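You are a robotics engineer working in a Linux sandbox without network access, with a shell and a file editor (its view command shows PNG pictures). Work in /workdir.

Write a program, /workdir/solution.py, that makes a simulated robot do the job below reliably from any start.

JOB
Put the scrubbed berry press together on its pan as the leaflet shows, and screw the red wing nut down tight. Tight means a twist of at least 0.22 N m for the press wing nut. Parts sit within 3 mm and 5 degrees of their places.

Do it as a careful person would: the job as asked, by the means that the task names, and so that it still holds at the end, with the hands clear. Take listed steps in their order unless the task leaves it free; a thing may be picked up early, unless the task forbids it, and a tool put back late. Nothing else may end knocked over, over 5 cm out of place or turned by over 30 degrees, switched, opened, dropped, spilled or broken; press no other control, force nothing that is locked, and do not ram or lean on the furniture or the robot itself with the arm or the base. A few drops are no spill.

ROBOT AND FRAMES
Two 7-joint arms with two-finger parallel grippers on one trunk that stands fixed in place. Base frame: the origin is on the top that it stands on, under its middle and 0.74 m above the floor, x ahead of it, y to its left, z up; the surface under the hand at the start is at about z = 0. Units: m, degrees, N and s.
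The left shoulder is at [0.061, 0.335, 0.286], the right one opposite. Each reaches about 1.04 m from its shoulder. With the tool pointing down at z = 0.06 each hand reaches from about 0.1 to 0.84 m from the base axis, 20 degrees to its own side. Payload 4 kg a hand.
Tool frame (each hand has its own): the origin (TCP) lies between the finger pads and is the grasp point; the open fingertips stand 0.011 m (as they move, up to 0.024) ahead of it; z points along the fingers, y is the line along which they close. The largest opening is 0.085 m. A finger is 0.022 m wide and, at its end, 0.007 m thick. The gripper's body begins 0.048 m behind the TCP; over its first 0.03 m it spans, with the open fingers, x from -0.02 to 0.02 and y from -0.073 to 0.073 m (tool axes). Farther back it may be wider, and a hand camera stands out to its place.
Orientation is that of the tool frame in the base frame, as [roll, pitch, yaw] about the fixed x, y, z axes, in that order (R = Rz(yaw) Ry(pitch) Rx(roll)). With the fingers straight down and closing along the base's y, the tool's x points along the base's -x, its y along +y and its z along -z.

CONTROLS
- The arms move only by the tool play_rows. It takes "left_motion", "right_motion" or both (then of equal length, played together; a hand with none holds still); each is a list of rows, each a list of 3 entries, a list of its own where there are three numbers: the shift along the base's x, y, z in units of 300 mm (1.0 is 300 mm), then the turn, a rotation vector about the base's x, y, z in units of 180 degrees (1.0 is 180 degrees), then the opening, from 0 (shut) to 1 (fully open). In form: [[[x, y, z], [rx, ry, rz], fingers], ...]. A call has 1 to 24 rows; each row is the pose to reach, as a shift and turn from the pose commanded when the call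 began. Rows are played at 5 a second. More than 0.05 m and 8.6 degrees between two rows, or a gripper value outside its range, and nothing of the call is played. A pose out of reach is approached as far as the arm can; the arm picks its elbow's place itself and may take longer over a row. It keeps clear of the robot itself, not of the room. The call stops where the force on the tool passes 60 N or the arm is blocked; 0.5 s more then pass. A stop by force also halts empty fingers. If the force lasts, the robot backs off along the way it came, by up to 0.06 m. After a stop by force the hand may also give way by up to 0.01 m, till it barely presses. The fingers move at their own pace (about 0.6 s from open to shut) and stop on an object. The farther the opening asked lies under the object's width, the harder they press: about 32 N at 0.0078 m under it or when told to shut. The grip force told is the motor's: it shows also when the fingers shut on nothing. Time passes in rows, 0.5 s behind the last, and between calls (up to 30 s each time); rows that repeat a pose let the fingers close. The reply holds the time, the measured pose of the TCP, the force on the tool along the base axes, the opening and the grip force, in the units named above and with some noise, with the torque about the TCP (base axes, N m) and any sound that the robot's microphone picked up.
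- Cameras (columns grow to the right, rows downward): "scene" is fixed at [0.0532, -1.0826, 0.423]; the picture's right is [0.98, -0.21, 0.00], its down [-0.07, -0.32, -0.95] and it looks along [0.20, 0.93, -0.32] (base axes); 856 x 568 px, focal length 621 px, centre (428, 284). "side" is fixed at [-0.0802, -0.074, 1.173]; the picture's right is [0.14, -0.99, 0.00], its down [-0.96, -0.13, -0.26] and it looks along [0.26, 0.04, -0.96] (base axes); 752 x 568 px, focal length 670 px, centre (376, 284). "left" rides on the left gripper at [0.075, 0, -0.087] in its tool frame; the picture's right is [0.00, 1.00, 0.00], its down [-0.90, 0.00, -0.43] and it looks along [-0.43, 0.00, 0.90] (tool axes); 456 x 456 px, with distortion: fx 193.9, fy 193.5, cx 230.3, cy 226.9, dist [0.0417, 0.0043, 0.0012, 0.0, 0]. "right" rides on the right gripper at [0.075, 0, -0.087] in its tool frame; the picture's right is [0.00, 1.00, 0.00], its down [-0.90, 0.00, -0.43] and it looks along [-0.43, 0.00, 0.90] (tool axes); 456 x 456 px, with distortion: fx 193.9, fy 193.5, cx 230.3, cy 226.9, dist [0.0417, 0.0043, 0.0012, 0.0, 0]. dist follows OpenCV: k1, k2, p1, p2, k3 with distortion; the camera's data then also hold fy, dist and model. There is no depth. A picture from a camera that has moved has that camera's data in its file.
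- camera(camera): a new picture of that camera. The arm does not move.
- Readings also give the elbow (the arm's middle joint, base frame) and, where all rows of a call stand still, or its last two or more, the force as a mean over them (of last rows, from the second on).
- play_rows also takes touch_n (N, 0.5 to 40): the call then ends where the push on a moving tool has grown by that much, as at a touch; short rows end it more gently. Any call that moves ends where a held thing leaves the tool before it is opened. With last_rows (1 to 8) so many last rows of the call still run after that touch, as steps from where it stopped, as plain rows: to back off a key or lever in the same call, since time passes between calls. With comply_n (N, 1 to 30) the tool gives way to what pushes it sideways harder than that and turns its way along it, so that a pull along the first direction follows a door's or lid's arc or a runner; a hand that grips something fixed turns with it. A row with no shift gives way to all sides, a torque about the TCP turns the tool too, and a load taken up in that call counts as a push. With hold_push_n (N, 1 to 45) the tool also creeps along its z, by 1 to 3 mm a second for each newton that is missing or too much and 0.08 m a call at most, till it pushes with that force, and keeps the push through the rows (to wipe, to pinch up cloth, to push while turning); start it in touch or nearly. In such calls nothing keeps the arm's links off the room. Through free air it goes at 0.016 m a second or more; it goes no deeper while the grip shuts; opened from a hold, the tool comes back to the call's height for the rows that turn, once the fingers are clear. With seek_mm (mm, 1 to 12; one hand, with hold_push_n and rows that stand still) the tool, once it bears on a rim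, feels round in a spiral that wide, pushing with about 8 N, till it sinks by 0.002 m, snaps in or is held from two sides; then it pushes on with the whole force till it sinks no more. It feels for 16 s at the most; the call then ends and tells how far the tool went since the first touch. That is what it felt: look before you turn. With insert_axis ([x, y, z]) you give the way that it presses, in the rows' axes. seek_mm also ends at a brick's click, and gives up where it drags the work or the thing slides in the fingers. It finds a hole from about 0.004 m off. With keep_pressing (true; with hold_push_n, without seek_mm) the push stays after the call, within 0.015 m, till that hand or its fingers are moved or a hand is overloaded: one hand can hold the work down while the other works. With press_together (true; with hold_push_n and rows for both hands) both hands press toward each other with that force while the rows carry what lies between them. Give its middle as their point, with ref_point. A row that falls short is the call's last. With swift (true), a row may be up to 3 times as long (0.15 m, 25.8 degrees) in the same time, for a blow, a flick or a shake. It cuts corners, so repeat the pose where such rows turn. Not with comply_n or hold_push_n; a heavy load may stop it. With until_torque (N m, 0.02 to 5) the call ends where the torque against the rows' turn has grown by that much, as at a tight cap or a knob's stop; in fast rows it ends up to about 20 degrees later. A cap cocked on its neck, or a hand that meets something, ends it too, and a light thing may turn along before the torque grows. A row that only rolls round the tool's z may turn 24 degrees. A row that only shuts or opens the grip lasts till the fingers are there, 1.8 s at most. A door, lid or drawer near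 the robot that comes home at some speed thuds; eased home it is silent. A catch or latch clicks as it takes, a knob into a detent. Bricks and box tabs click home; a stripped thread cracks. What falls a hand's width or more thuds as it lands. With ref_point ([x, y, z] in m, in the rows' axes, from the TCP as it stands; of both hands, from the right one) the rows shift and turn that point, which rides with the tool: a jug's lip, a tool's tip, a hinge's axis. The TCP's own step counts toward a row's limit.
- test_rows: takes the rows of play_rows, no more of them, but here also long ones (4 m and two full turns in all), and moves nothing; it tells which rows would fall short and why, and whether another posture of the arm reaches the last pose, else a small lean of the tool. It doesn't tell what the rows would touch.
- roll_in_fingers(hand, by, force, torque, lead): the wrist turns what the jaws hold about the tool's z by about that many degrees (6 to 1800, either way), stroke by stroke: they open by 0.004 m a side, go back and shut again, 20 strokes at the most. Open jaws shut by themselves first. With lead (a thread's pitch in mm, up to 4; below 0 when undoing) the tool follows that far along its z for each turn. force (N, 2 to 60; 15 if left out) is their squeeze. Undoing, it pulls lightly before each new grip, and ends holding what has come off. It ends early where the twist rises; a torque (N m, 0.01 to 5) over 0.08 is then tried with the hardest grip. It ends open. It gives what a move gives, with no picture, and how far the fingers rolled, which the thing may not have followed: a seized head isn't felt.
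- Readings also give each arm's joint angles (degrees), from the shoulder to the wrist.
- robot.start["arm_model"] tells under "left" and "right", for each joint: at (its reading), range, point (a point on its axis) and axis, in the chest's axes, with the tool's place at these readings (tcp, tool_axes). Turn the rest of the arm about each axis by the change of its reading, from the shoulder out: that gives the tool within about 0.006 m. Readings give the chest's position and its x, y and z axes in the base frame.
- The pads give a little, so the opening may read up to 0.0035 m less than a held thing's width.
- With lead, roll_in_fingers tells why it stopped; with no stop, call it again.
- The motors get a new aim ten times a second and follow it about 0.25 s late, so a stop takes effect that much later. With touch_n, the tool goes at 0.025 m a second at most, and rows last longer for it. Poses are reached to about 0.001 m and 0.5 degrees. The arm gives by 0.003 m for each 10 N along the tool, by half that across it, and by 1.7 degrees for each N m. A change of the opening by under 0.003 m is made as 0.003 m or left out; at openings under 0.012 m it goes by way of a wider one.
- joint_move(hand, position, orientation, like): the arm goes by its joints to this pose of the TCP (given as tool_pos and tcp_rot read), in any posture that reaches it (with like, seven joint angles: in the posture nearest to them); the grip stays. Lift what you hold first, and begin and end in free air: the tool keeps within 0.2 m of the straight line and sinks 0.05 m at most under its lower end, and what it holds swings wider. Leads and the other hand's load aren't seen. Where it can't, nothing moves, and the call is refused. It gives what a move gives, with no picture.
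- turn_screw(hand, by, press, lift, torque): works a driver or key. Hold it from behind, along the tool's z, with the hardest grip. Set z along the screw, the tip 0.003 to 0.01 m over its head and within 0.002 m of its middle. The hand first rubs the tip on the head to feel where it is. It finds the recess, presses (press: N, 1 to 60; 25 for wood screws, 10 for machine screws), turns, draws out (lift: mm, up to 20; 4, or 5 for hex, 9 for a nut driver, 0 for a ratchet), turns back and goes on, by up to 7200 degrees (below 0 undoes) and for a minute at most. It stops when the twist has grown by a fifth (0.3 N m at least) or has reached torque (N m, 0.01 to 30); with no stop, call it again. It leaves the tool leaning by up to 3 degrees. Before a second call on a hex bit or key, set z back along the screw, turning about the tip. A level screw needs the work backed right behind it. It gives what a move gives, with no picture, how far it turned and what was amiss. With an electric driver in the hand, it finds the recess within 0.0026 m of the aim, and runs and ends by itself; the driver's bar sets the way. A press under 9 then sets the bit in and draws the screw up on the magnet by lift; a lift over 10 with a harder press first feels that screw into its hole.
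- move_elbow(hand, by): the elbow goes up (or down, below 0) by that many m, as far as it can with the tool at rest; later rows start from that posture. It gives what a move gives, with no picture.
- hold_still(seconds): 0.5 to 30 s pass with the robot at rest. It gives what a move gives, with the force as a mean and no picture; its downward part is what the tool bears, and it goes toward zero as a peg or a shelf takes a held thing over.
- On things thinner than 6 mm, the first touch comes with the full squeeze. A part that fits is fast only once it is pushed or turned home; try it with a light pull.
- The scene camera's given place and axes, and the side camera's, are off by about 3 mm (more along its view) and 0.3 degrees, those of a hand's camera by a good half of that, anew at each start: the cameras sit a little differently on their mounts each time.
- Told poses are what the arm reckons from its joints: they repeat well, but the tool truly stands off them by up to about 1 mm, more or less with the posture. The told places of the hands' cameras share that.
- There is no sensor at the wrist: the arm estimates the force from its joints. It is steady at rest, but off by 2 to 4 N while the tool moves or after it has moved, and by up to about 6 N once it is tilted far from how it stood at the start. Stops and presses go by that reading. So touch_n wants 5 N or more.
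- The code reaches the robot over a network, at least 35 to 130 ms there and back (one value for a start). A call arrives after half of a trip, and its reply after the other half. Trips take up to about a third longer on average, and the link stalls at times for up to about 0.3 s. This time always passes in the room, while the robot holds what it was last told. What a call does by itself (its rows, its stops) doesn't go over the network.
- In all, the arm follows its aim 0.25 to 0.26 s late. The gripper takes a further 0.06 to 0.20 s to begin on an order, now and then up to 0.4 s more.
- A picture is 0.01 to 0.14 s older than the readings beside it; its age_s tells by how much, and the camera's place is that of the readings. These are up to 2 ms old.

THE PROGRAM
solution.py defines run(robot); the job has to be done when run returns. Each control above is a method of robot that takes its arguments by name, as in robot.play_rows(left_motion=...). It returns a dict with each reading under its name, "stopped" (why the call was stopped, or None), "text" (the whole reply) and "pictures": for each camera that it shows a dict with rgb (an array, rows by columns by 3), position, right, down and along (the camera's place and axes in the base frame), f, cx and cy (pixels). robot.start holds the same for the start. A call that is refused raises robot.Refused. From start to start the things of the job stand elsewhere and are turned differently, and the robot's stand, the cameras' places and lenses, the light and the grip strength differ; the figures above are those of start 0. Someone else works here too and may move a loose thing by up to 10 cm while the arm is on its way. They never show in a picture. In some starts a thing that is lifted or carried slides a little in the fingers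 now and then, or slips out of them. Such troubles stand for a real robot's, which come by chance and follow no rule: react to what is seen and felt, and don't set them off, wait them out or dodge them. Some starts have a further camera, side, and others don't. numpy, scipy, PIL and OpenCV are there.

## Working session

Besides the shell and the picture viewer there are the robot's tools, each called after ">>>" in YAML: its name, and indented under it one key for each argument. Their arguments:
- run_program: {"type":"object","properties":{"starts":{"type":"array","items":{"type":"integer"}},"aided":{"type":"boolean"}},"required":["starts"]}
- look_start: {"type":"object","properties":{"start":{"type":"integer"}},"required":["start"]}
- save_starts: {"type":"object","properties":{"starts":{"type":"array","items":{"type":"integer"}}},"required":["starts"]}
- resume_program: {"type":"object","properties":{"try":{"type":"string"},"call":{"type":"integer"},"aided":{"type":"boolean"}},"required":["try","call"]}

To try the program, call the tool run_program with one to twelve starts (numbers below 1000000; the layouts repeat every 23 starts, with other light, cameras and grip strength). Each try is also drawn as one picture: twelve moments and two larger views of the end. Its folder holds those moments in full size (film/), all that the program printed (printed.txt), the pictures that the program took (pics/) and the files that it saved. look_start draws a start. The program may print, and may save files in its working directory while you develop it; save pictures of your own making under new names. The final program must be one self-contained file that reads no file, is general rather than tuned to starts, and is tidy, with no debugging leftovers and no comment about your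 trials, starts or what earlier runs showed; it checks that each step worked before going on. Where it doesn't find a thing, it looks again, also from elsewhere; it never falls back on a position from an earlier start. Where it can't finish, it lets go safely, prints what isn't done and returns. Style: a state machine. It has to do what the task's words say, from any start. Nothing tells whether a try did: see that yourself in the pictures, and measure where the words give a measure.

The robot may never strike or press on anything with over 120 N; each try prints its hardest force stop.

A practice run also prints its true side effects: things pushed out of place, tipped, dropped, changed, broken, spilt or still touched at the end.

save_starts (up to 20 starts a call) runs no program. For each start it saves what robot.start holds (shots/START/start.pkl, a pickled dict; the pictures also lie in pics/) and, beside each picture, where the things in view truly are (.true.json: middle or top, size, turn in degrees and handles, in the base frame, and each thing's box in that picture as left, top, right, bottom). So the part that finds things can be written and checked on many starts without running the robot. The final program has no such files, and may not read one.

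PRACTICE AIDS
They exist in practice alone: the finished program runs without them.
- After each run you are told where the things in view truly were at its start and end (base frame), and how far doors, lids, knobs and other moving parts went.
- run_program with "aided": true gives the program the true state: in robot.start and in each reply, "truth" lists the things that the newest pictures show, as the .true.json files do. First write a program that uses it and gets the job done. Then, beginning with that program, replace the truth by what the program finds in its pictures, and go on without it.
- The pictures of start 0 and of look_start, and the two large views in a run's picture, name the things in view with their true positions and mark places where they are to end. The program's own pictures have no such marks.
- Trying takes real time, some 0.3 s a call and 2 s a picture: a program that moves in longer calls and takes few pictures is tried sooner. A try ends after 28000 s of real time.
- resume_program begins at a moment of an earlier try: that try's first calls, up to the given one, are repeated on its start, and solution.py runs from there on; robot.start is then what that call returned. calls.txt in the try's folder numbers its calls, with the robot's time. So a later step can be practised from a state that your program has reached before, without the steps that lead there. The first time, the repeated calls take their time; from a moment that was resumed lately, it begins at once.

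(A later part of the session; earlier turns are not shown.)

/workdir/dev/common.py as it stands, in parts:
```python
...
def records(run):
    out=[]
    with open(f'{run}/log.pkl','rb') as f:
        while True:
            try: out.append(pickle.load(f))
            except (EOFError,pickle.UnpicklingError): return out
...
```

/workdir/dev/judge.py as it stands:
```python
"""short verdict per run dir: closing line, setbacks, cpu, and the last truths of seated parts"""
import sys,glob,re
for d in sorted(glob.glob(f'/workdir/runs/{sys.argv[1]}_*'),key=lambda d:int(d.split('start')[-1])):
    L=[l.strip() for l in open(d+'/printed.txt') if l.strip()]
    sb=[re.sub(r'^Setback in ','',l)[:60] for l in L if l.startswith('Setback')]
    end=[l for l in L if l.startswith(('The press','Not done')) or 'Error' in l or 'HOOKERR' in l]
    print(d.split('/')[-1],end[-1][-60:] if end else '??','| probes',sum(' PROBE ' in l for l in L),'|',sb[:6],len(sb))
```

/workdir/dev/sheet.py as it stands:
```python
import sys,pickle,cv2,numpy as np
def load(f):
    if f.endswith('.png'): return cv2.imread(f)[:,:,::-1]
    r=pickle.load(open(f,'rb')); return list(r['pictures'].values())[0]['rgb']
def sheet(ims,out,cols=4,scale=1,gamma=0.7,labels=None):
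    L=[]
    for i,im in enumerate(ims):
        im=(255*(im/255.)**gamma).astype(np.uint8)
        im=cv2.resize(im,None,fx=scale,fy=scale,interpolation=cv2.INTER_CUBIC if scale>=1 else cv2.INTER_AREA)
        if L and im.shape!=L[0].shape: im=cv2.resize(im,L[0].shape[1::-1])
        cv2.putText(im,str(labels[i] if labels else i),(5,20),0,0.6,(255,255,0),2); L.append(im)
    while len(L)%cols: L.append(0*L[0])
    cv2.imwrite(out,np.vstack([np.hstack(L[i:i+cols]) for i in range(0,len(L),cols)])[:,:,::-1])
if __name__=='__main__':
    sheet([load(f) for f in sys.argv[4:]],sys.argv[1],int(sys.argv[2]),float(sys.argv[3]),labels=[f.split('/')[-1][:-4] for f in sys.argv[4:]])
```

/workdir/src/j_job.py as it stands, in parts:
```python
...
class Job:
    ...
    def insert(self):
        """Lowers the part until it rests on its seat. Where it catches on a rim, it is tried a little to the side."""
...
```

```bash
cd /workdir; python3 dev/judge.py 032 | cut -c1-150; for s in 74 75 76 77 78 79 80 81 82 83 84 85; do echo "== $s"; grep -E 'DROP| search |likeliest' runs/032_start$s/printed.txt | cut -c1-170 | head -14; done
```

```text
032_start74 Not done. Not in place: 1 x wing nut. | probes 0 | ['carry: dropped on purpose', 'approach: the spacer is not where it was', 'carry: dropp
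032_start75 Not done. Not in place: 1 x wing nut. | probes 0 | ['approach: the drain plate is not where it was', 'carry: dropped on purpose', 'choose:
032_start76 ess is put together. Its wing nut is down and took 0.77 N m. | probes 0 | ['grasp: stopped in row 6 (left hand): the held thing left the',
032_start77 ess is put together. Its wing nut is down and took 1.53 N m. | probes 4 | ['grasp: stopped in row 4 (left hand): the held thing left the',
032_start78 , 3 x spacer, 8 x stave, 1 x hoop, 1 x collar, 1 x wing nut. | probes 0 | ['carry: dropped on purpose', 'approach: the press plate is not 
032_start79 , 3 x spacer, 8 x stave, 1 x hoop, 1 x collar, 1 x wing nut. | probes 0 | ['carry: dropped on purpose', 'search: the press plate was not f
032_start80 Not done. Not in place: 1 x hoop, 1 x collar, 1 x wing nut. | probes 0 | ['carry: dropped on purpose', 'approach: the drain plate is not w
032_start81 Not done. Not in place: 1 x wing nut. | probes 2 | ['carry: dropped on purpose', 'carry: dropped on purpose', 'carry: dropped on purpose',
032_start82 : 1 x spacer, 8 x stave, 1 x hoop, 1 x collar, 1 x wing nut. | probes 0 | ['carry: dropped on purpose', 'carry: dropped on purpose', 'choo
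032_start83 : 1 x spacer, 8 x stave, 1 x hoop, 1 x collar, 1 x wing nut. | probes 0 | ['carry: dropped on purpose', 'carry: dropped on purpose', 'choo
032_start84 Not done. Not in place: 1 x wing nut. | probes 0 | ['carry: dropped on purpose', 'grasp: stopped in row 1 (right hand): the held thing lef
032_start85 , 3 x spacer, 8 x stave, 1 x hoop, 1 x collar, 1 x wing nut. | probes 0 | ['carry: dropped on purpose', 'approach: the drain plate is not 
== 74
@77 DROP drain plate over spacer gap 16.7 r 188.0 at [146.3, -9.4] z 0.305
@88 likeliest [(0.65, 463, 0), (0.46, 293, 0)]
@88 likeliest [(0.91, 543, 18), (0.9, 544, 18), (0.9, 543, 18), (0.65, 463, 0)]
@88 search drain plate [138.5, -19.9, 22.4] tilt 18 err [-0.5, 0.1, -0.6] tilt 17
@156 likeliest [(0.82, 466, 0), (0.05, 475, 0)]
@156 likeliest [(0.82, 466, 0), (0.82, 462, 2), (0.82, 461, 3), (0.82, 461, 2), (0.82, 454, 3)]
@156 search spacer [348.6, -234.1, 11.0] tilt 0 err [-0.4, -0.1, 0.0] tilt 0
@226 DROP spacer over pan gap -4.0 r 105.2 at [227.5, 15.6] z 0.309
@236 likeliest [(0.39, 268, 0)]
@236 likeliest [(0.8, 481, 30), (0.8, 480, 30), (0.77, 471, 26), (0.77, 466, 26)]
@236 search spacer [234.2, 25.6, 78.0] tilt 30 err [0.2, 0.6, 1.0] tilt 27
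@487 DROP hoop over rack gap -10.0 r 188.3 at [375.8, 253.0] z 0.311
@497 likeliest [(0.31, 705, 0), (0.28, 674, 9), (0.22, 733, 0), (0.22, 659, 6), (0.21, 697, 6)]
@497 likeliest [(0.76, 1403, 1), (0.76, 1398, 1)]
== 75
@86 likeliest [(0.61, 528, 0), (0.04, 526, 0)]
@86 likeliest [(0.61, 534, 6), (0.61, 528, 0), (0.6, 525, 8)]
@86 search drain plate [342.1, -167.2, 10.0] tilt 0 err [0.1, -1.2, 0.0] tilt 0
@97 DROP drain plate over pan gap 11.6 r 126.6 at [325.1, -51.5] z 0.286
@108 likeliest [(0.53, 304, 0)]
@108 likeliest [(0.62, 143, 12), (0.61, 127, 10)]
@108 search drain plate [313.9, 76.0, 56.5] tilt 12
@117 likeliest [(0.43, 124, 12)]
@117 likeliest []
@153 likeliest [(0.69, 527, 0), (0.0, 0, 12)]
@153 likeliest [(0.71, 527, 3), (0.71, 525, 2), (0.69, 527, 0)]
@153 search drain plate [446.0, -331.6, 10.0] tilt 0 err [-1.0, -0.6, 0.0] tilt 0
@197 DROP press plate over spacer gap 31.8 r 362.3 at [308.1, -287.6] z 0.305
@208 likeliest [(0.93, 764, 0), (0.25, 232, 0)]
== 76
@98 likeliest [(0.71, 526, 0), (0.71, 525, 0)]
@98 likeliest [(0.71, 525, 0), (0.71, 517, 1)]
@98 search drain plate [138.5, -193.4, 9.8] tilt 0 err [-0.5, -0.4, -0.2] tilt 0
@172 likeliest [(0.83, 462, 0), (0.06, 470, 0)]
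@172 likeliest [(0.83, 463, 5), (0.83, 463, 4), (0.83, 462, 0)]
@172 search spacer [498.2, -168.4, 11.0] tilt 0 err [-0.8, -0.4, 0.0] tilt 0
@183 DROP spacer over pan gap 19.7 r 134.7 at [405.4, -175.3] z 0.309
@194 likeliest [(0.86, 459, 0), (0.47, 296, 0)]
@194 likeliest [(0.87, 463, 3), (0.86, 459, 0)]
@194 search spacer [508.0, -264.7, 11.0] tilt 0 err [-0.0, -0.7, 0.0] tilt 0
@234 DROP spacer over spacer gap 18.0 r 182.0 at [457.8, -188.1] z 0.315
@244 likeliest [(0.77, 407, 0), (0.38, 280, 0)]
@244 likeliest [(0.77, 407, 0)]
@244 search spacer [455.9, -74.3, 11.0] tilt 0 err [0.9, 0.7, -4.0] tilt 8
== 77
@154 likeliest [(0.91, 797, 0)]
@154 likeliest [(0.92, 795, 0), (0.91, 797, 0)]
@154 search press plate [356.5, -440.4, 15.0] tilt 0 err [-0.5, -0.4, 0.0] tilt 0
@166 DROP press plate over wing nut gap 9.8 r 169.1 at [386.8, -178.2] z 0.291
@177 likeliest [(0.53, 392, 0), (0.52, 727, 0)]
@177 likeliest [(0.85, 956, 29), (0.85, 954, 29), (0.85, 953, 29)]
@177 search press plate [388.7, -196.3, 34.4] tilt 29 err [-0.3, 0.7, -0.6] tilt 29
@272 DROP spacer over pan gap -4.0 r 100.4 at [395.3, 35.0] z 0.311
@282 likeliest [(0.43, 290, 0)]
@282 likeliest [(0.84, 473, 19), (0.84, 472, 19)]
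@282 search spacer [371.5, 32.8, 73.9] tilt 19 err [-0.5, -0.2, -1.1] tilt 159
@530 likeliest [(0.87, 454, 105), (0.87, 449, 105), (0.87, 446, 105), (0.3, 547, 50), (0.24, 546, 46)]
@530 search stave [193.3, 118.0, 17.4] tilt 105 err [0.3, -0.0, 0.4] tilt 104
@679 likeliest [(0.74, 372, 0), (0.63, 365, 6), (0.58, 361, 7), (0.56, 407, 8), (0.55, 387, 9)]
== 78
@81 DROP drain plate over pan gap -4.0 r 108.9 at [299.9, -182.4] z 0.286
@92 likeliest [(0.71, 530, 0), (0.49, 334, 0)]
@92 likeliest [(0.71, 530, 0), (0.7, 530, 1), (0.7, 528, 1)]
@92 search drain plate [279.6, -295.4, 10.0] tilt 0 err [-0.4, -0.4, 0.0] tilt 0
@148 likeliest [(0.89, 865, 0), (-0.1, 795, 0)]
@148 likeliest [(0.89, 865, 0)]
@148 search press plate [645.8, -320.7, 15.0] tilt 0 err [-0.2, 0.3, 0.0] tilt 0
@159 DROP press plate over pan gap 3.5 r 118.5 at [429.4, -102.9] z 0.289
@170 likeliest [(0.51, 722, 0)]
@170 likeliest []
@202 likeliest [(0.42, 547, 0)]
@202 likeliest []
@233 likeliest [(0.39, 347, 0)]
@233 likeliest [(0.41, 346, 32), (0.35, 374, 12), (0.31, 371, 38), (0.28, 378, 50)]
== 79
@113 DROP press plate over pan gap 10.3 r 125.3 at [373.9, -186.1] z 0.31
@123 likeliest [(0.49, 749, 0)]
@123 likeliest []
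@156 likeliest [(0.53, 726, 0)]
@156 likeliest [(0.18, 491, 10), (0.17, 480, 20), (0.17, 476, 10), (0.14, 396, 30)]
@187 likeliest [(0.51, 729, 0)]
@187 likeliest [(0.37, 399, 47)]
@196 likeliest [(0.55, 576, 0)]
@196 likeliest []
@228 likeliest [(0.52, 724, 0)]
@228 likeliest []
@259 likeliest [(0.51, 723, 0)]
@259 likeliest [(0.22, 845, 50), (0.18, 839, 8), (0.15, 851, 9)]
@268 likeliest [(0.55, 499, 0)]
== 80
@84 DROP drain plate over pan gap 2.3 r 117.3 at [238.7, -239.7] z 0.311
@95 likeliest [(0.6, 269, 0)]
@95 likeliest [(0.6, 269, 0), (0.33, 58, 10)]
@95 search drain plate [271.4, -123.7, 65.0] tilt 0
@107 likeliest [(0.59, 334, 0)]
@107 likeliest [(0.59, 334, 0), (0.57, 404, 1)]
@107 search drain plate [269.4, -121.0, 65.0] tilt 0
@123 likeliest [(0.62, 386, 0)]
@123 likeliest [(0.64, 200, 10), (0.62, 386, 0)]
@123 search drain plate [267.1, -123.6, 65.0] tilt 0
@138 likeliest [(0.61, 361, 0)]
@138 likeliest [(0.65, 171, 9), (0.61, 361, 0)]
@138 search drain plate [267.9, -121.7, 65.0] tilt 0
@153 likeliest [(0.62, 384, 0)]
== 81
@160 DROP spacer over pan gap 6.8 r 121.8 at [417.2, -90.9] z 0.311
@170 likeliest [(0.87, 461, 0), (0.44, 366, 0)]
@170 likeliest [(0.87, 463, 2), (0.87, 462, 2), (0.87, 461, 0), (0.86, 463, 2)]
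@170 search spacer [499.6, -169.9, 11.0] tilt 0
@209 DROP spacer over pan gap 11.2 r 126.2 at [189.8, -42.4] z 0.31
@219 likeliest [(0.86, 440, 0), (0.2, 404, 0)]
@219 likeliest [(0.86, 440, 0), (0.85, 438, 3), (0.85, 437, 3)]
@219 search spacer [167.3, -65.6, 11.0] tilt 0 err [-0.7, 0.4, 0.0] tilt 180
@494 likeliest [(0.78, 263, 0), (0.69, 309, 7), (0.65, 284, 6), (0.59, 324, 8), (0.56, 309, 9)]
@508 DROP collar over wing nut gap -4.0 r 364.6 at [517.5, -328.1] z 0.301
@519 likeliest [(0.91, 360, 0), (0.0, 0, 0)]
@519 likeliest [(0.91, 362, 3), (0.91, 362, 2), (0.91, 360, 0), (0.91, 359, 2), (0.91, 359, 1)]
@519 search collar [481.1, -278.1, 5.0] tilt 0
@559 DROP wing nut over pan gap 35.6 r 150.6 at [423.4, -129.4] z 0.302
== 82
@78 DROP drain plate over pan gap 15.1 r 134.9 at [224.6, -25.3] z 0.308
@89 likeliest [(0.81, 581, 0), (0.55, 380, 0)]
@89 likeliest [(0.81, 581, 0), (0.8, 578, 1)]
@89 search drain plate [174.1, -129.8, 10.0] tilt 0 err [0.1, -0.8, 0.0] tilt 0
@152 DROP spacer over pan gap -4.0 r 107.9 at [402.6, 12.3] z 0.31
@162 likeliest [(0.43, 272, 0)]
@162 likeliest [(0.62, 293, 52), (0.62, 239, 32), (0.61, 229, 32), (0.6, 255, 22)]
@162 search spacer [546.2, 21.9, 37.8] tilt 52
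@228 likeliest [(0.68, 377, 52)]
@228 likeliest [(0.68, 377, 52), (0.38, 373, 47)]
@228 search spacer [545.7, 17.2, 37.8] tilt 52
@237 likeliest [(0.66, 320, 52)]
@237 likeliest [(0.66, 320, 52)]
@237 search spacer [547.7, 19.3, 37.8] tilt 52
== 83
@105 DROP press plate over spacer gap 34.7 r 261.0 at [355.2, -270.4] z 0.309
@116 likeliest [(0.69, 760, 0), (0.42, 258, 0)]
@116 likeliest [(0.87, 893, 15), (0.87, 890, 15), (0.87, 886, 15), (0.69, 760, 0)]
@116 search press plate [350.6, -263.6, 24.7] tilt 15 err [0.6, -0.6, -1.3] tilt 14
@181 DROP spacer over wing nut gap 4.2 r 141.6 at [397.0, -77.0] z 0.312
@191 likeliest [(0.37, 357, 0)]
@191 likeliest [(0.8, 125, 48), (0.8, 85, 48), (0.58, 273, 29), (0.55, 292, 29)]
@191 search spacer [516.8, -92.3, 30.4] tilt 48
@229 likeliest [(0.75, 137, 48)]
@229 likeliest [(0.75, 137, 48), (0.36, 440, 34)]
@229 search spacer [516.6, -92.4, 30.4] tilt 48
@238 likeliest [(0.8, 115, 48)]
@238 likeliest [(0.8, 115, 48), (0.34, 438, 13), (0.34, 386, 46), (0.33, 433, 30)]
@238 search spacer [517.1, -92.9, 30.4] tilt 48
== 84
@99 DROP drain plate over wing nut gap 32.7 r 196.2 at [472.3, -142.4] z 0.31
@109 likeliest [(0.74, 480, 0), (0.42, 249, 0)]
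@109 likeliest [(0.75, 479, 1), (0.75, 477, 1), (0.74, 480, 0)]
@109 search drain plate [448.0, -140.4, 10.0] tilt 0 err [-1.0, -1.4, 0.0] tilt 0
@213 likeliest [(0.85, 467, 0), (0.4, 474, 0)]
@213 likeliest [(0.85, 467, 0), (0.84, 468, 3), (0.84, 468, 2), (0.84, 467, 3), (0.84, 467, 2)]
@213 search spacer [441.2, -299.5, 11.0] tilt 0 err [-0.8, -0.5, 0.0] tilt 0
@252 DROP spacer over pan gap -4.0 r 97.2 at [376.9, -100.1] z 0.31
@262 likeliest [(0.38, 305, 0)]
@262 likeliest [(0.84, 475, 22), (0.84, 474, 22), (0.84, 473, 22)]
@262 search spacer [359.5, -93.8, 74.7] tilt 22 err [-0.5, 0.2, -0.3] tilt 158
@545 DROP hoop over rack gap 32.7 r 162.0 at [399.1, 112.6] z 0.302
@556 likeliest [(0.63, 1412, 0), (0.27, 1064, 0), (0.27, 1029, 6), (0.23, 1108, 2), (0.21, 1089, 6)]
@556 likeliest [(0.77, 1474, 10), (0.77, 1473, 10), (0.77, 1472, 10), (0.63, 1412, 0)]
== 85
@80 DROP drain plate over pan gap -4.0 r 109.4 at [321.1, -133.6] z 0.306
@91 likeliest [(0.04, 299, 0)]
@91 likeliest [(0.69, 574, 9), (0.69, 573, 9), (0.69, 571, 9), (0.69, 569, 9)]
@91 search drain plate [290.2, -74.8, 94.0] tilt 9 err [-0.8, -1.8, 15.0] tilt 172
@110 likeliest [(0.65, 631, 9)]
@110 likeliest [(0.66, 632, 9), (0.66, 631, 9), (0.65, 631, 9)]
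@110 search drain plate [290.4, -74.8, 94.5] tilt 9 err [-0.6, -1.8, 15.5] tilt 172
@129 likeliest [(0.65, 631, 8)]
@129 likeliest [(0.66, 631, 9), (0.66, 630, 9), (0.65, 631, 8)]
@129 search drain plate [290.3, -74.8, 94.7] tilt 8 err [-0.7, -1.8, 15.7] tilt 172
@145 likeliest [(0.68, 615, 8)]
@145 likeliest [(0.68, 615, 8), (0.68, 613, 8), (0.67, 616, 8), (0.67, 615, 8)]
@145 search drain plate [290.3, -74.8, 94.0] tilt 8 err [-0.7, -1.8, 15.0] tilt 172
@164 likeliest [(0.67, 619, 10)]
```

```bash
cd /workdir; for s in 74 75 81 84; do echo "== $s"; grep -E 'DROP|CHOOSE| search |likeliest|Setback|found' runs/032_start$s/printed.txt | awk '/DROP wing|CHOOSE wing/{f=1} f' | cut -c1-150 | head -13; done; for s in 74 75 76 77 80 81 84; do grep DROP runs/032_start$s/printed.txt | cut -c1-60 | tail -2; done
```

```text
== 74
@560 CHOOSE wing nut 16 right grip 0 course 0.0 tilt 0 to tilt 0 cost 0.7 [508.7, -309.3] cpu 166
@574 DROP wing nut over pan gap 5.6 r 120.6 at [402.7, -6.8] z 0.31
Setback in carry: dropped on purpose
@584 found wing nut []
@584 found wing nut []
@584 likeliest [(0.1, 371, 0)]
@584 likeliest [(0.61, 148, 46), (0.34, 307, 22), (0.25, 252, 18)]
@584 search wing nut [574.8, 23.9, 30.6] tilt 46
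Setback in choose: no grip on the wing nut
@593 found wing nut []
@593 found wing nut []
@593 likeliest [(0.44, 303, 46)]
@593 likeliest [(0.31, 276, 57), (0.3, 230, 8), (0.27, 239, 11), (0.22, 165, 3)]
== 75
@618 CHOOSE wing nut 16 right grip 0 course 0.0 tilt 0 to tilt 0 cost 0.7 [489.8, -231.4] cpu 164
@632 DROP wing nut over pan gap 41.1 r 156.1 at [420.5, -40.1] z 0.31
Setback in carry: dropped on purpose
@642 found wing nut [[0.429, -0.058]]
@642 found wing nut []
@642 likeliest [(0.7, 639, 0), (0.14, 309, 0)]
@642 likeliest [(0.7, 639, 0), (0.7, 638, 1), (0.7, 637, 1), (0.67, 611, 12), (0.66, 638, 4)]
@642 search wing nut [429.2, -57.9, 15.7] tilt 0
@642 CHOOSE wing nut ASIDE right grip 3 course 0.0 tilt 0 to tilt 0 cost 1.4 [429.2, -57.9] cpu 184
@670 CHOOSE wing nut 16 right grip 0 course 0.0 tilt 0 to tilt 0 cost 0.6 [501.3, -205.0] cpu 185
Setback in screw: the wing nut does not go down
Setback in screw: the wing nut does not go down
Setback in screw: the wing nut does not go down
== 81
@546 CHOOSE wing nut 16 right grip 0 course 0.0 tilt 0 to tilt 0 cost 0.6 [508.1, -334.7] cpu 98
@559 DROP wing nut over pan gap 35.6 r 150.6 at [423.4, -129.4] z 0.302
Setback in carry: dropped on purpose
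@570 found wing nut [[0.364, -0.178]]
@570 found wing nut []
@570 likeliest [(0.66, 576, 0), (0.17, 263, 0)]
@570 likeliest [(0.71, 564, 4), (0.7, 562, 1), (0.66, 576, 0)]
@570 search wing nut [363.6, -177.6, 15.7] tilt 0
@570 CHOOSE wing nut ASIDE right grip 5 course 0.0 tilt 0 to tilt 0 cost 1.1 [363.6, -177.6] cpu 118
@595 CHOOSE wing nut 16 right grip 0 course 0.0 tilt 0 to tilt 0 cost 0.6 [460.3, -265.1] cpu 118
Setback in screw: the wing nut does not go down
Setback in screw: the wing nut does not go down
Setback in screw: the wing nut does not go down
== 84
@609 CHOOSE wing nut 16 right grip 0 course 0.0 tilt 0 to tilt 0 cost 0.7 [507.2, -189.4] cpu 147
Setback in approach: the wing nut is not where it was
@624 found wing nut [[0.508, -0.189]]
@624 found wing nut []
@624 likeliest [(0.8, 639, 0), (0.44, 641, 0)]
@624 likeliest [(0.81, 636, 1), (0.8, 639, 0)]
@624 search wing nut [508.3, -189.2, 15.7] tilt 0
@624 CHOOSE wing nut 16 right grip 0 course 0.0 tilt 0 to tilt 0 cost 0.6 [508.3, -189.2] cpu 166
Setback in grasp: stopped in row 5 (right hand): the held thing left the tool; the commanded pose is now the measured one
@644 found wing nut [[0.509, -0.188]]
@644 found wing nut []
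@644 likeliest [(0.8, 639, 0), (0.79, 639, 0)]
@644 likeliest [(0.8, 639, 0), (0.8, 636, 1), (0.8, 635, 1)]
@487 DROP hoop over rack gap -10.0 r 188.3 at [375.8, 253.0]
@574 DROP wing nut over pan gap 5.6 r 120.6 at [402.7, -6.8]
@553 DROP hoop over rack gap 41.2 r 253.8 at [369.3, 322.5] 
@632 DROP wing nut over pan gap 41.1 r 156.1 at [420.5, -40.
@524 DROP hoop over rack gap 12.1 r 268.0 at [399.1, 178.7] 
@571 DROP collar over pan gap 10.6 r 125.6 at [306.9, -201.0
@690 DROP collar over pan gap -4.0 r 107.9 at [345.6, -128.6
@810 DROP wing nut over pan gap 15.3 r 130.3 at [386.7, 83.6
@264 DROP spacer over collar gap 3.2 r 138.1 at [319.5, -252
@548 DROP hoop over pan gap 14.0 r 129.0 at [357.2, -35.2] z
@508 DROP collar over wing nut gap -4.0 r 364.6 at [517.5, -
@559 DROP wing nut over pan gap 35.6 r 150.6 at [423.4, -129
@545 DROP hoop over rack gap 32.7 r 162.0 at [399.1, 112.6] 
@655 DROP wing nut over pan gap 12.9 r 127.9 at [422.0, -95.
```

```bash
cd /workdir; for s in 75 81; do echo "== $s"; grep -E ' nut [0-9]' runs/032_start$s/printed.txt | head -8 | cut -c1-150; done;  grep -E 'DROP|CHOOSE| search |likeliest|Setback|found' runs/032_start84/printed.txt | awk '/DROP wing/{f=1} f' | cut -c1-150 | head -24; grep -c . runs/032_start84/printed.txt; ls runs/032_start75
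```

```text
== 75
@618 CHOOSE wing nut 16 right grip 0 course 0.0 tilt 0 to tilt 0 cost 0.7 [489.8, -231.4] cpu 164
@670 CHOOSE wing nut 16 right grip 0 course 0.0 tilt 0 to tilt 0 cost 0.6 [501.3, -205.0] cpu 185
@696 nut 1 torque 0.0 z -3.2 lag -1 [0.6, 154.0] q7 -118
@705 nut 2 torque 0.0 z -0.4 lag -1 [0.56, 164.0] q7 -122
@714 nut 3 torque 0.0 z -3.5 lag 2 [0.64, 153.0] q7 -122
@723 nut 4 torque 0.0 z -1.8 lag -1 [0.68, 155.0] q7 -122
@732 nut 5 torque 0.0 z -2.2 lag 1 [0.68, 154.0] q7 -122
@741 nut 6 torque 0.0 z -2.9 lag -1 [0.66, 155.0] q7 -122
== 81
@546 CHOOSE wing nut 16 right grip 0 course 0.0 tilt 0 to tilt 0 cost 0.6 [508.1, -334.7] cpu 98
@595 CHOOSE wing nut 16 right grip 0 course 0.0 tilt 0 to tilt 0 cost 0.6 [460.3, -265.1] cpu 118
@634 nut 1 torque 0.0 z -0.5 lag 0 [0.69, 164.0] q7 -121
@643 nut 2 torque 0.0 z -0.9 lag 0 [0.7, 164.0] q7 -119
@652 nut 3 torque 0.0 z -0.6 lag -1 [0.63, 164.0] q7 -121
@660 nut 4 torque 0.2 z -1.2 lag 1 [0.64, 164.0] q7 -27
@670 nut 4 torque 0.0 z -4.1 lag 38 [0.6, 139.0] q7 76
@678 nut 5 torque 0.2 z -2.4 lag 1 [0.6, 154.0] q7 13
@655 DROP wing nut over pan gap 12.9 r 127.9 at [422.0, -95.2] z 0.3
Setback in carry: dropped on purpose
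@666 found wing nut []
@666 found wing nut []
@666 likeliest [(0.1, 425, 0)]
@666 likeliest [(0.6, 340, 53), (0.33, 383, 21), (0.33, 354, 2), (0.2, 287, 5)]
@666 search wing nut [540.4, 10.4, 35.2] tilt 53
Setback in choose: no grip on the wing nut
@676 found wing nut []
@676 found wing nut []
@676 likeliest [(0.48, 332, 53)]
@676 likeliest [(0.48, 332, 53), (0.47, 147, 49), (0.36, 84, 23), (0.29, 57, 9), (0.23, 158, 30)]
@676 search wing nut [539.8, 11.3, 35.2] tilt 53
Setback in choose: no grip on the wing nut
@685 found wing nut []
@685 found wing nut []
@685 likeliest [(0.56, 309, 53)]
@685 likeliest [(0.56, 309, 53), (0.17, 168, 46), (0.12, 171, 17), (0.09, 169, 10), (0.08, 177, 3)]
@685 search wing nut [541.0, 11.1, 35.2] tilt 53
Setback in choose: no grip on the wing nut
@694 found wing nut []
@694 found wing nut []
@694 likeliest [(0.5, 323, 53)]
@694 likeliest [(0.5, 323, 53), (0.41, 49, 7), (0.34, 68, 23), (0.28, 60, 9), (0.18, 78, 11)]
1084
calls.txt
film
film.png
log.pkl
pics
printed.txt
snap.pkl
solution.py
```

```bash
cd /workdir; cat dev/pic.py; grep -n '#69[3-7] \|#66[0-6] ' runs/032_start75/printed.txt | cut -c1-170; python3 - <<'EOF'
import sys; sys.path.insert(0,'/workdir/dev')
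from PIL import Image
import subprocess
ims=[]
for run,calls in (('032_start75',[642,696]),('032_start81',[570,634]),('032_start74',[584]),('032_start84',[666])):
    subprocess.run(['python3','dev/pic.py',run,str(len(calls)),'0.9',*map(str,calls)],cwd='/workdir')
    ims.append(Image.open('/workdir/v/o.png').copy())
W=sum(i.width for i in ims[:1])+ims[2].width; H=ims[0].height*2
o=Image.new('RGB',(W,H)); o.paste(ims[0],(0,0)); o.paste(ims[1],(0,ims[0].height)); o.paste(ims[2],(ims[0].width,0)); o.paste(ims[3],(ims[0].width,ims[0].height)); o.save('/workdir/v/p.png'); print(o.size)
EOF
```

```text
"""pic.py RUN COLS SCALE CALL|A-B... [RUN CALL...] -> v/o.png: the pictures of those calls"""
import sys,pickle
sys.path.insert(0,'/workdir/dev')
from sheet import sheet
jobs=[[sys.argv[1],[]]]
for a in sys.argv[4:]:
    if '_' in a: jobs.append([a,[]])
    else: b=list(map(int,a.split('-'))); jobs[-1][1]+=range(b[0],b[-1]+1)
ims=[];lab=[]
for run,want in jobs:
  with open(f'/workdir/runs/{run}/log.pkl','rb') as f:
    for i in range(max(want)+1):
        n,k,r=pickle.load(f)
        if i in want and n=='camera': ims.append(r['pictures'][k['camera']]['rgb']); lab.append(i)
sheet(ims,'/workdir/v/o.png',int(sys.argv[2]),float(sys.argv[3]),labels=lab)
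895:   #660 camera {'camera': 'right'} 
898:   #661 1219.4s(1540) play_ r 4  [0.4996, -0.2145, 0.0481] [-179.6, -40.2, 89.7] F [-2.0, -2.1, -1.4] T [-0.08, -0.32, -0.07] w 0.0304 34.0 q [-12, 48, -2, 106, -54, 
899:   #662 1220.8s(1541) play_ r 4  [0.4994, -0.2143, 0.0484] [-179.9, -39.7, 89.9] F [-2.1, -1.5, -2.2] T [0.08, -0.19, -0.18] w 0.0304 33.2 q [-11, 48, -1, 107, -54, 5
900:   #663 1222.1s(1543) play_ r 4  [0.5006, -0.2143, 0.0487] [179.6, -40.0, 90.2] F [-2.6, -2.6, -1.8] T [0.13, -0.29, -0.21] w 0.0304 33.5 q [-12, 48, -1, 107, -55, 49
901:   #664 1224.7s(1545) play_ r 10 {'touch_n': 7.0} [0.5008, -0.214, 0.0346] [179.6, -40.0, 90.2] F [-2.4, -3.3, -2.1] T [0.22, -0.24, -0.23] w 0.0304 33.9 q [-12, 50, 
902:   #665 1225.9s(1547) play_ r 2 {'touch_n': 7.0} [0.5004, -0.2139, 0.0331] [179.6, -39.9, 90.2] F [-2.6, -2.8, -3.3] T [0.22, -0.26, -0.25] w 0.0304 33.6 q [-12, 50, 
904:   #666 1227.2s(1548) play_ r 3  [0.5005, -0.2139, 0.0332] [179.6, -39.9, 90.2] F [-2.5, -3.5, -0.8] T [0.29, -0.28, -0.18] w 0.0392 0.0 q [-12, 50, -2, 107, -55, 48,
940:   #693 1275.3s(1708) play_ r 9 {'hold_push_n': 4, 'until_torque': 0.2} [0.3145, 0.0746, 0.1946] [-179.9, 0.1, -82.6] F [-1.8, -2.1, 2.1] T [0.29, -0.27, -0.02] w 0.0
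941:   #694 1277.0s(1713) play_ r 3  [0.3145, 0.0746, 0.1946] [-179.9, 0.0, -82.6] F [-1.8, -2.0, -0.7] T [0.25, -0.26, -0.04] w 0.0511 0.0 q [88, 34, 49, 91, -28, 67, -1
942:   #695 1278.2s(1714) play_ r 3  [0.3144, 0.075, 0.2383] [-179.9, 0.1, -82.5] F [-2.9, -2.9, 0.7] T [0.39, -0.49, 0.04] w 0.0511 0.1 q [88, 32, 50, 87, -25, 73, -118]
943:   #696 camera {'camera': 'right'} 
945:   #697 1284.1s(1720) play_ r 24  [0.3153, 0.0754, 0.2379] [-180.0, 0.2, 76.7] F [-2.5, -2.7, 0.4] T [0.33, -0.51, -0.03] w 0.0511 0.2 q [65, 26, 11, 85, -5, 69, 24] 
(1230, 820)
```

View /workdir/v/p.png

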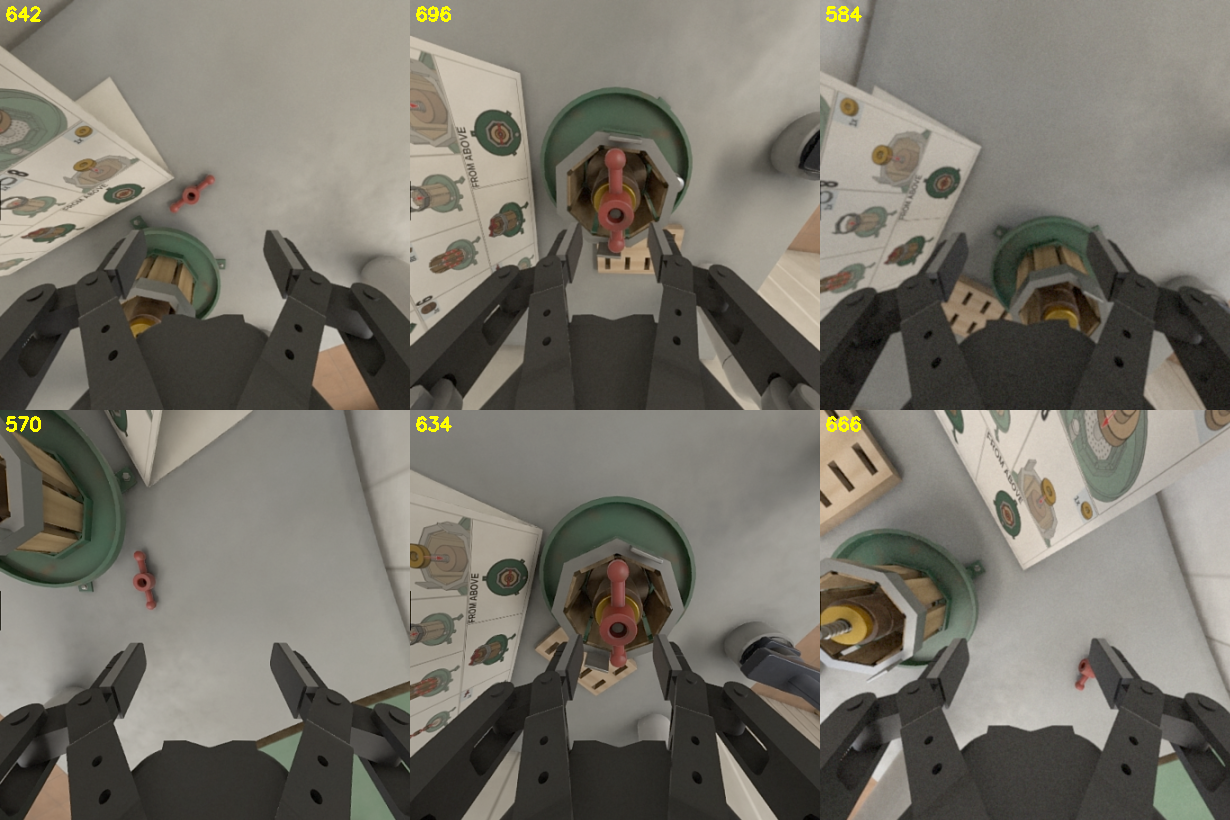

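```bash
cd /workdir; grep -E 'DROP|CHOOSE| search |likeliest|Setback|PROBE|sight hoop|swung' runs/032_start77/printed.txt | awk -F'[@ ]' '$2>500 || /Setback/' | cut -c1-150 | tail -42
```

```text
@679 CHOOSE collar 15 left grip 1 course 0.0 tilt 0 to tilt 0 cost 0.6 [409.3, -284.6] cpu 150
@690 DROP collar over pan gap -4.0 r 107.9 at [345.6, -128.6] z 0.308
Setback in carry: dropped on purpose
@701 likeliest [(0.34, 226, 0)]
@701 likeliest [(0.89, 295, 23), (0.89, 289, 22), (0.89, 288, 20)]
@701 search collar [359.3, -97.0, 67.3] tilt 23 err [-0.7, 1.0, -0.7] tilt 21
Setback in choose: no grip on the collar
@710 likeliest [(0.88, 263, 23)]
@710 likeliest [(0.9, 256, 12), (0.9, 255, 11), (0.88, 271, 26), (0.88, 263, 23)]
@710 search collar [359.4, -96.7, 67.3] tilt 23 err [-0.6, 1.3, -0.7] tilt 21
Setback in choose: no grip on the collar
@719 likeliest [(0.88, 282, 23)]
@719 likeliest [(0.89, 280, 17), (0.89, 278, 15), (0.89, 276, 19), (0.88, 282, 23), (0.87, 289, 23)]
@719 search collar [359.0, -97.0, 67.3] tilt 23 err [-1.0, 1.0, -0.7] tilt 21
Setback in choose: no grip on the collar
@728 likeliest [(0.88, 279, 23)]
@728 likeliest [(0.92, 283, 14), (0.91, 286, 15), (0.9, 281, 20), (0.89, 282, 20), (0.88, 279, 23)]
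@728 search collar [359.3, -96.8, 67.3] tilt 23 err [-0.7, 1.2, -0.7] tilt 21
Setback in choose: no grip on the collar
@737 likeliest [(0.89, 262, 23)]
@737 likeliest [(0.89, 262, 23), (0.88, 260, 20)]
@737 search collar [359.1, -96.6, 67.3] tilt 23 err [-0.9, 1.4, -0.7] tilt 21
@737 CHOOSE collar 15 right grip 0 course 0.0 tilt 23 to tilt 0 cost 1.3 [357.9, -95.2] cpu 210
@754 swung [-0.2, -0.0, 0.4, -0.0, 0.9, 0.0] sup 0.7 tilt 0.9 err [-0.6, 0.4, -2.1] tilt 2
@758 swung [-0.3, -0.0, 0.4, -0.0, -0.2, 0.0] sup 0.7 tilt 0.2 err [-1.3, 0.0, -2.5] tilt 2
@769 CHOOSE wing nut ASIDE left grip 6 course 0.0 tilt 0 to tilt 0 cost 1.2 [363.5, -168.4] cpu 211
@799 CHOOSE wing nut 16 left grip 0 course 0.0 tilt 0 to tilt 0 cost 0.7 [420.3, 214.8] cpu 212
@810 DROP wing nut over pan gap 15.3 r 130.3 at [386.7, 83.6] z 0.312
Setback in carry: dropped on purpose
@820 likeliest [(0.11, 313, 0)]
@820 likeliest [(0.32, 293, 22), (0.3, 317, 17), (0.3, 307, 31), (0.27, 320, 21)]
Setback in search: the wing nut was not found
@853 likeliest [(0.73, 523, 90), (0.0, 0, 0)]
@853 likeliest [(0.73, 523, 90)]
@853 search wing nut [443.5, 284.2, 15.5] tilt 90
@853 CHOOSE wing nut ASIDE left grip 13 course 0.0 tilt 90 to tilt 30 cost 0.6 [429.2, 277.6] cpu 249
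@867 swung [0.6, -0.0, -0.7, 0.0, 0.5, 0.0] sup 0.71 tilt 30.2
@870 swung [0.4, -0.0, -0.8, -0.0, -0.5, 0.0] sup 0.7 tilt 30.2
@894 likeliest [(0.79, 641, 0), (0.28, 639, 30)]
@894 likeliest [(0.79, 641, 1), (0.79, 641, 0)]
@894 search wing nut [446.8, -252.4, 15.7] tilt 0
@894 CHOOSE wing nut 16 right grip 0 course 0.0 tilt 0 to tilt 0 cost 0.7 [446.8, -252.4] cpu 269
```

```bash
cd /workdir; cat dev/common.py | head -40; python3 - <<'EOF'
import sys; sys.path.insert(0,'/workdir/dev')
from common import *
R=records('/workdir/runs/032_start77')
last=None
for i,(n,kw,r) in enumerate(R):
    if not isinstance(r,dict) or i<600: continue
    for t in r.get('truth') or []:
        if 'hoop' in t['name']:
            c=np.round(np.array(t['centre'])*1e3).tolist(), t['tilt']
            if c!=last: print(i,n,c); last=c
EOF
grep -E 'DROP|CHOOSE| search |likeliest|Setback|PROBE|sight hoop|swung' runs/032_start77/printed.txt | awk -F'[@ ]' '($2>600 && $2<680)' | cut -c1-150
```

```text
import sys,pickle,glob,json,time,os
sys.path.insert(0,'/workdir/dev')
exec(''.join(open(f).read() for f in sorted(glob.glob('/workdir/src/*.py'))),globals())
from sheet import sheet
from geo import ld,plane,ortho,onz
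np.set_printoptions(precision=4,suppress=True,linewidth=200)
def overlay(view,bodies,scale=3,crop=None,others=(),col=(0,255,255)):
    im=cv2.resize(np.clip(view.image,0,255).astype(np.uint8),None,fx=scale,fy=scale,interpolation=cv2.INTER_CUBIC)
    m=cv2.resize(view.clear,None,fx=scale,fy=scale)<0.5; im[m,2]=np.minimum(255,im[m,2].astype(int)+40)
    for b in bodies:
        e=b.visible_edges(view,[o for o in others if o is not b])
        for u in view.project(apply(b.pose,e[:,:3])): cv2.circle(im,tuple(((u+.5)*scale-.5).round().astype(int).tolist()),1 if scale>2 else 0,col,-1)
    if crop:
        c=(view.project(bodies[0].middle)*scale).astype(int); h=crop*scale//2
        im=np.pad(im,((2*h,2*h),(2*h,2*h),(0,0))); c=np.clip(c,-h,456*scale+h)+2*h; im=im[c[1]-h:c[1]+h,c[0]-h:c[0]+h]
    return im
def records(run):
    out=[]
    with open(f'{run}/log.pkl','rb') as f:
        while True:
            try: out.append(pickle.load(f))
            except (EOFError,pickle.UnpicklingError): return out
def survey_data(run):
    """calibrated views of a survey run (x2)"""
    R=records(run); st=R[0][2]
    class Rb: start=st
    rd=Readings(Rb); arms={h:Arm(rd,h) for h in('left','right')}
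    fv=[a.first_view for a in arms.values()]
    for v in fv: learn_cast(v)
    pan=find_pan(fv); V={h:[] for h in arms}
    last=st
    for n,kw,r in R[1:]:
        if 'left_tool_pos' in r: last=r
        if n=='camera': V[kw['camera']].append(View(r['pictures'][kw['camera']],arms[kw['camera']].lens,toolpose(last,kw['camera']),0.085))
    P=[calibrate(arms[h].lens,pan,V[h][:4]) for h in arms]
    s=int(run.split('start')[-1])
    tr=json.load(open(f'/workdir/shots/{s%23}/pics/000_left.true.json'))['things']
    return arms,P,V,tr
SURVEYS=sorted(glob.glob('/workdir/runs/009_*')+glob.glob('/workdir/runs/010_*'),key=lambda r:int(r.split('start')[-1]))
KIND={'outlet strainer':STRAINER,'drain plate':DRAIN_PLATE,'wooden press plate':PRESS_PLATE,'spacer block':SPACER,'thrust collar':COLLAR,'oak stave':STAVE,'basket hoop':HOOP} if 'STRAINER' in globals() else {}
600 joint_move ([434.0, 348.0, 22.0], 0)
660 play_rows ([433.0, 348.0, 22.0], 0)
661 play_rows ([433.0, 349.0, 62.0], 0)
662 play_rows ([434.0, 349.0, 283.0], 0)
663 joint_move ([411.0, 162.0, 284.0], 0)
664 joint_move ([316.0, -25.0, 285.0], 0)
665 play_rows ([316.0, -25.0, 212.0], 0)
667 play_rows ([315.0, -25.0, 190.0], 0)
670 play_rows ([316.0, -25.0, 181.0], 1)
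671 play_rows ([315.0, -25.0, 180.0], 0)
672 play_rows ([315.0, -25.0, 166.0], 0)
673 play_rows ([316.0, -25.0, 155.0], 0)
675 play_rows ([315.0, -25.0, 155.0], 0)
691 play_rows ([312.0, -19.0, 155.0], 0)
749 play_rows ([312.0, -20.0, 155.0], 0)
@605 swung [-0.3, 0.0, 0.2, -0.0, -0.4, 0.0] sup 0.8 tilt 0.4 err [1.0, -0.4, -2.0] tilt 2
@609 swung [0.9, 0.0, 1.0, -0.0, 0.8, 0.0] sup 0.85 tilt 0.5 err [-0.2, -0.5, -1.8] tilt 2
@618 CHOOSE stave 13 right grip 0 course 0.0 tilt 0 to tilt 0 cost 0.9 [135.7, 189.5] cpu 145
@648 CHOOSE hoop 14 left grip 0 course 0.0 tilt 0 to tilt 0 cost 0.9 [432.7, 348.6] cpu 146
@655 sight hoop True [0.77, 376.0] [-0.0, -0.5] err [-1.3, 0.1, 0.0] tilt 0
@657 sight hoop True [0.76, 390.0] [0.1, 0.2] err [-1.2, 0.3, 0.0] tilt 0
@659 sight hoop True [0.74, 368.0] [0.1, 0.0] err [-1.1, 0.3, 0.0] tilt 0
@678 sight hoop True [0.74, 372.0] [0.6, -0.4] err [0.3, 0.3, 0.1] tilt 0
@679 likeliest [(0.74, 372, 0), (0.63, 365, 6), (0.58, 361, 7), (0.56, 407, 8), (0.55, 387, 9)]
@679 CHOOSE collar 15 left grip 1 course 0.0 tilt 0 to tilt 0 cost 0.6 [409.3, -284.6] cpu 150
```

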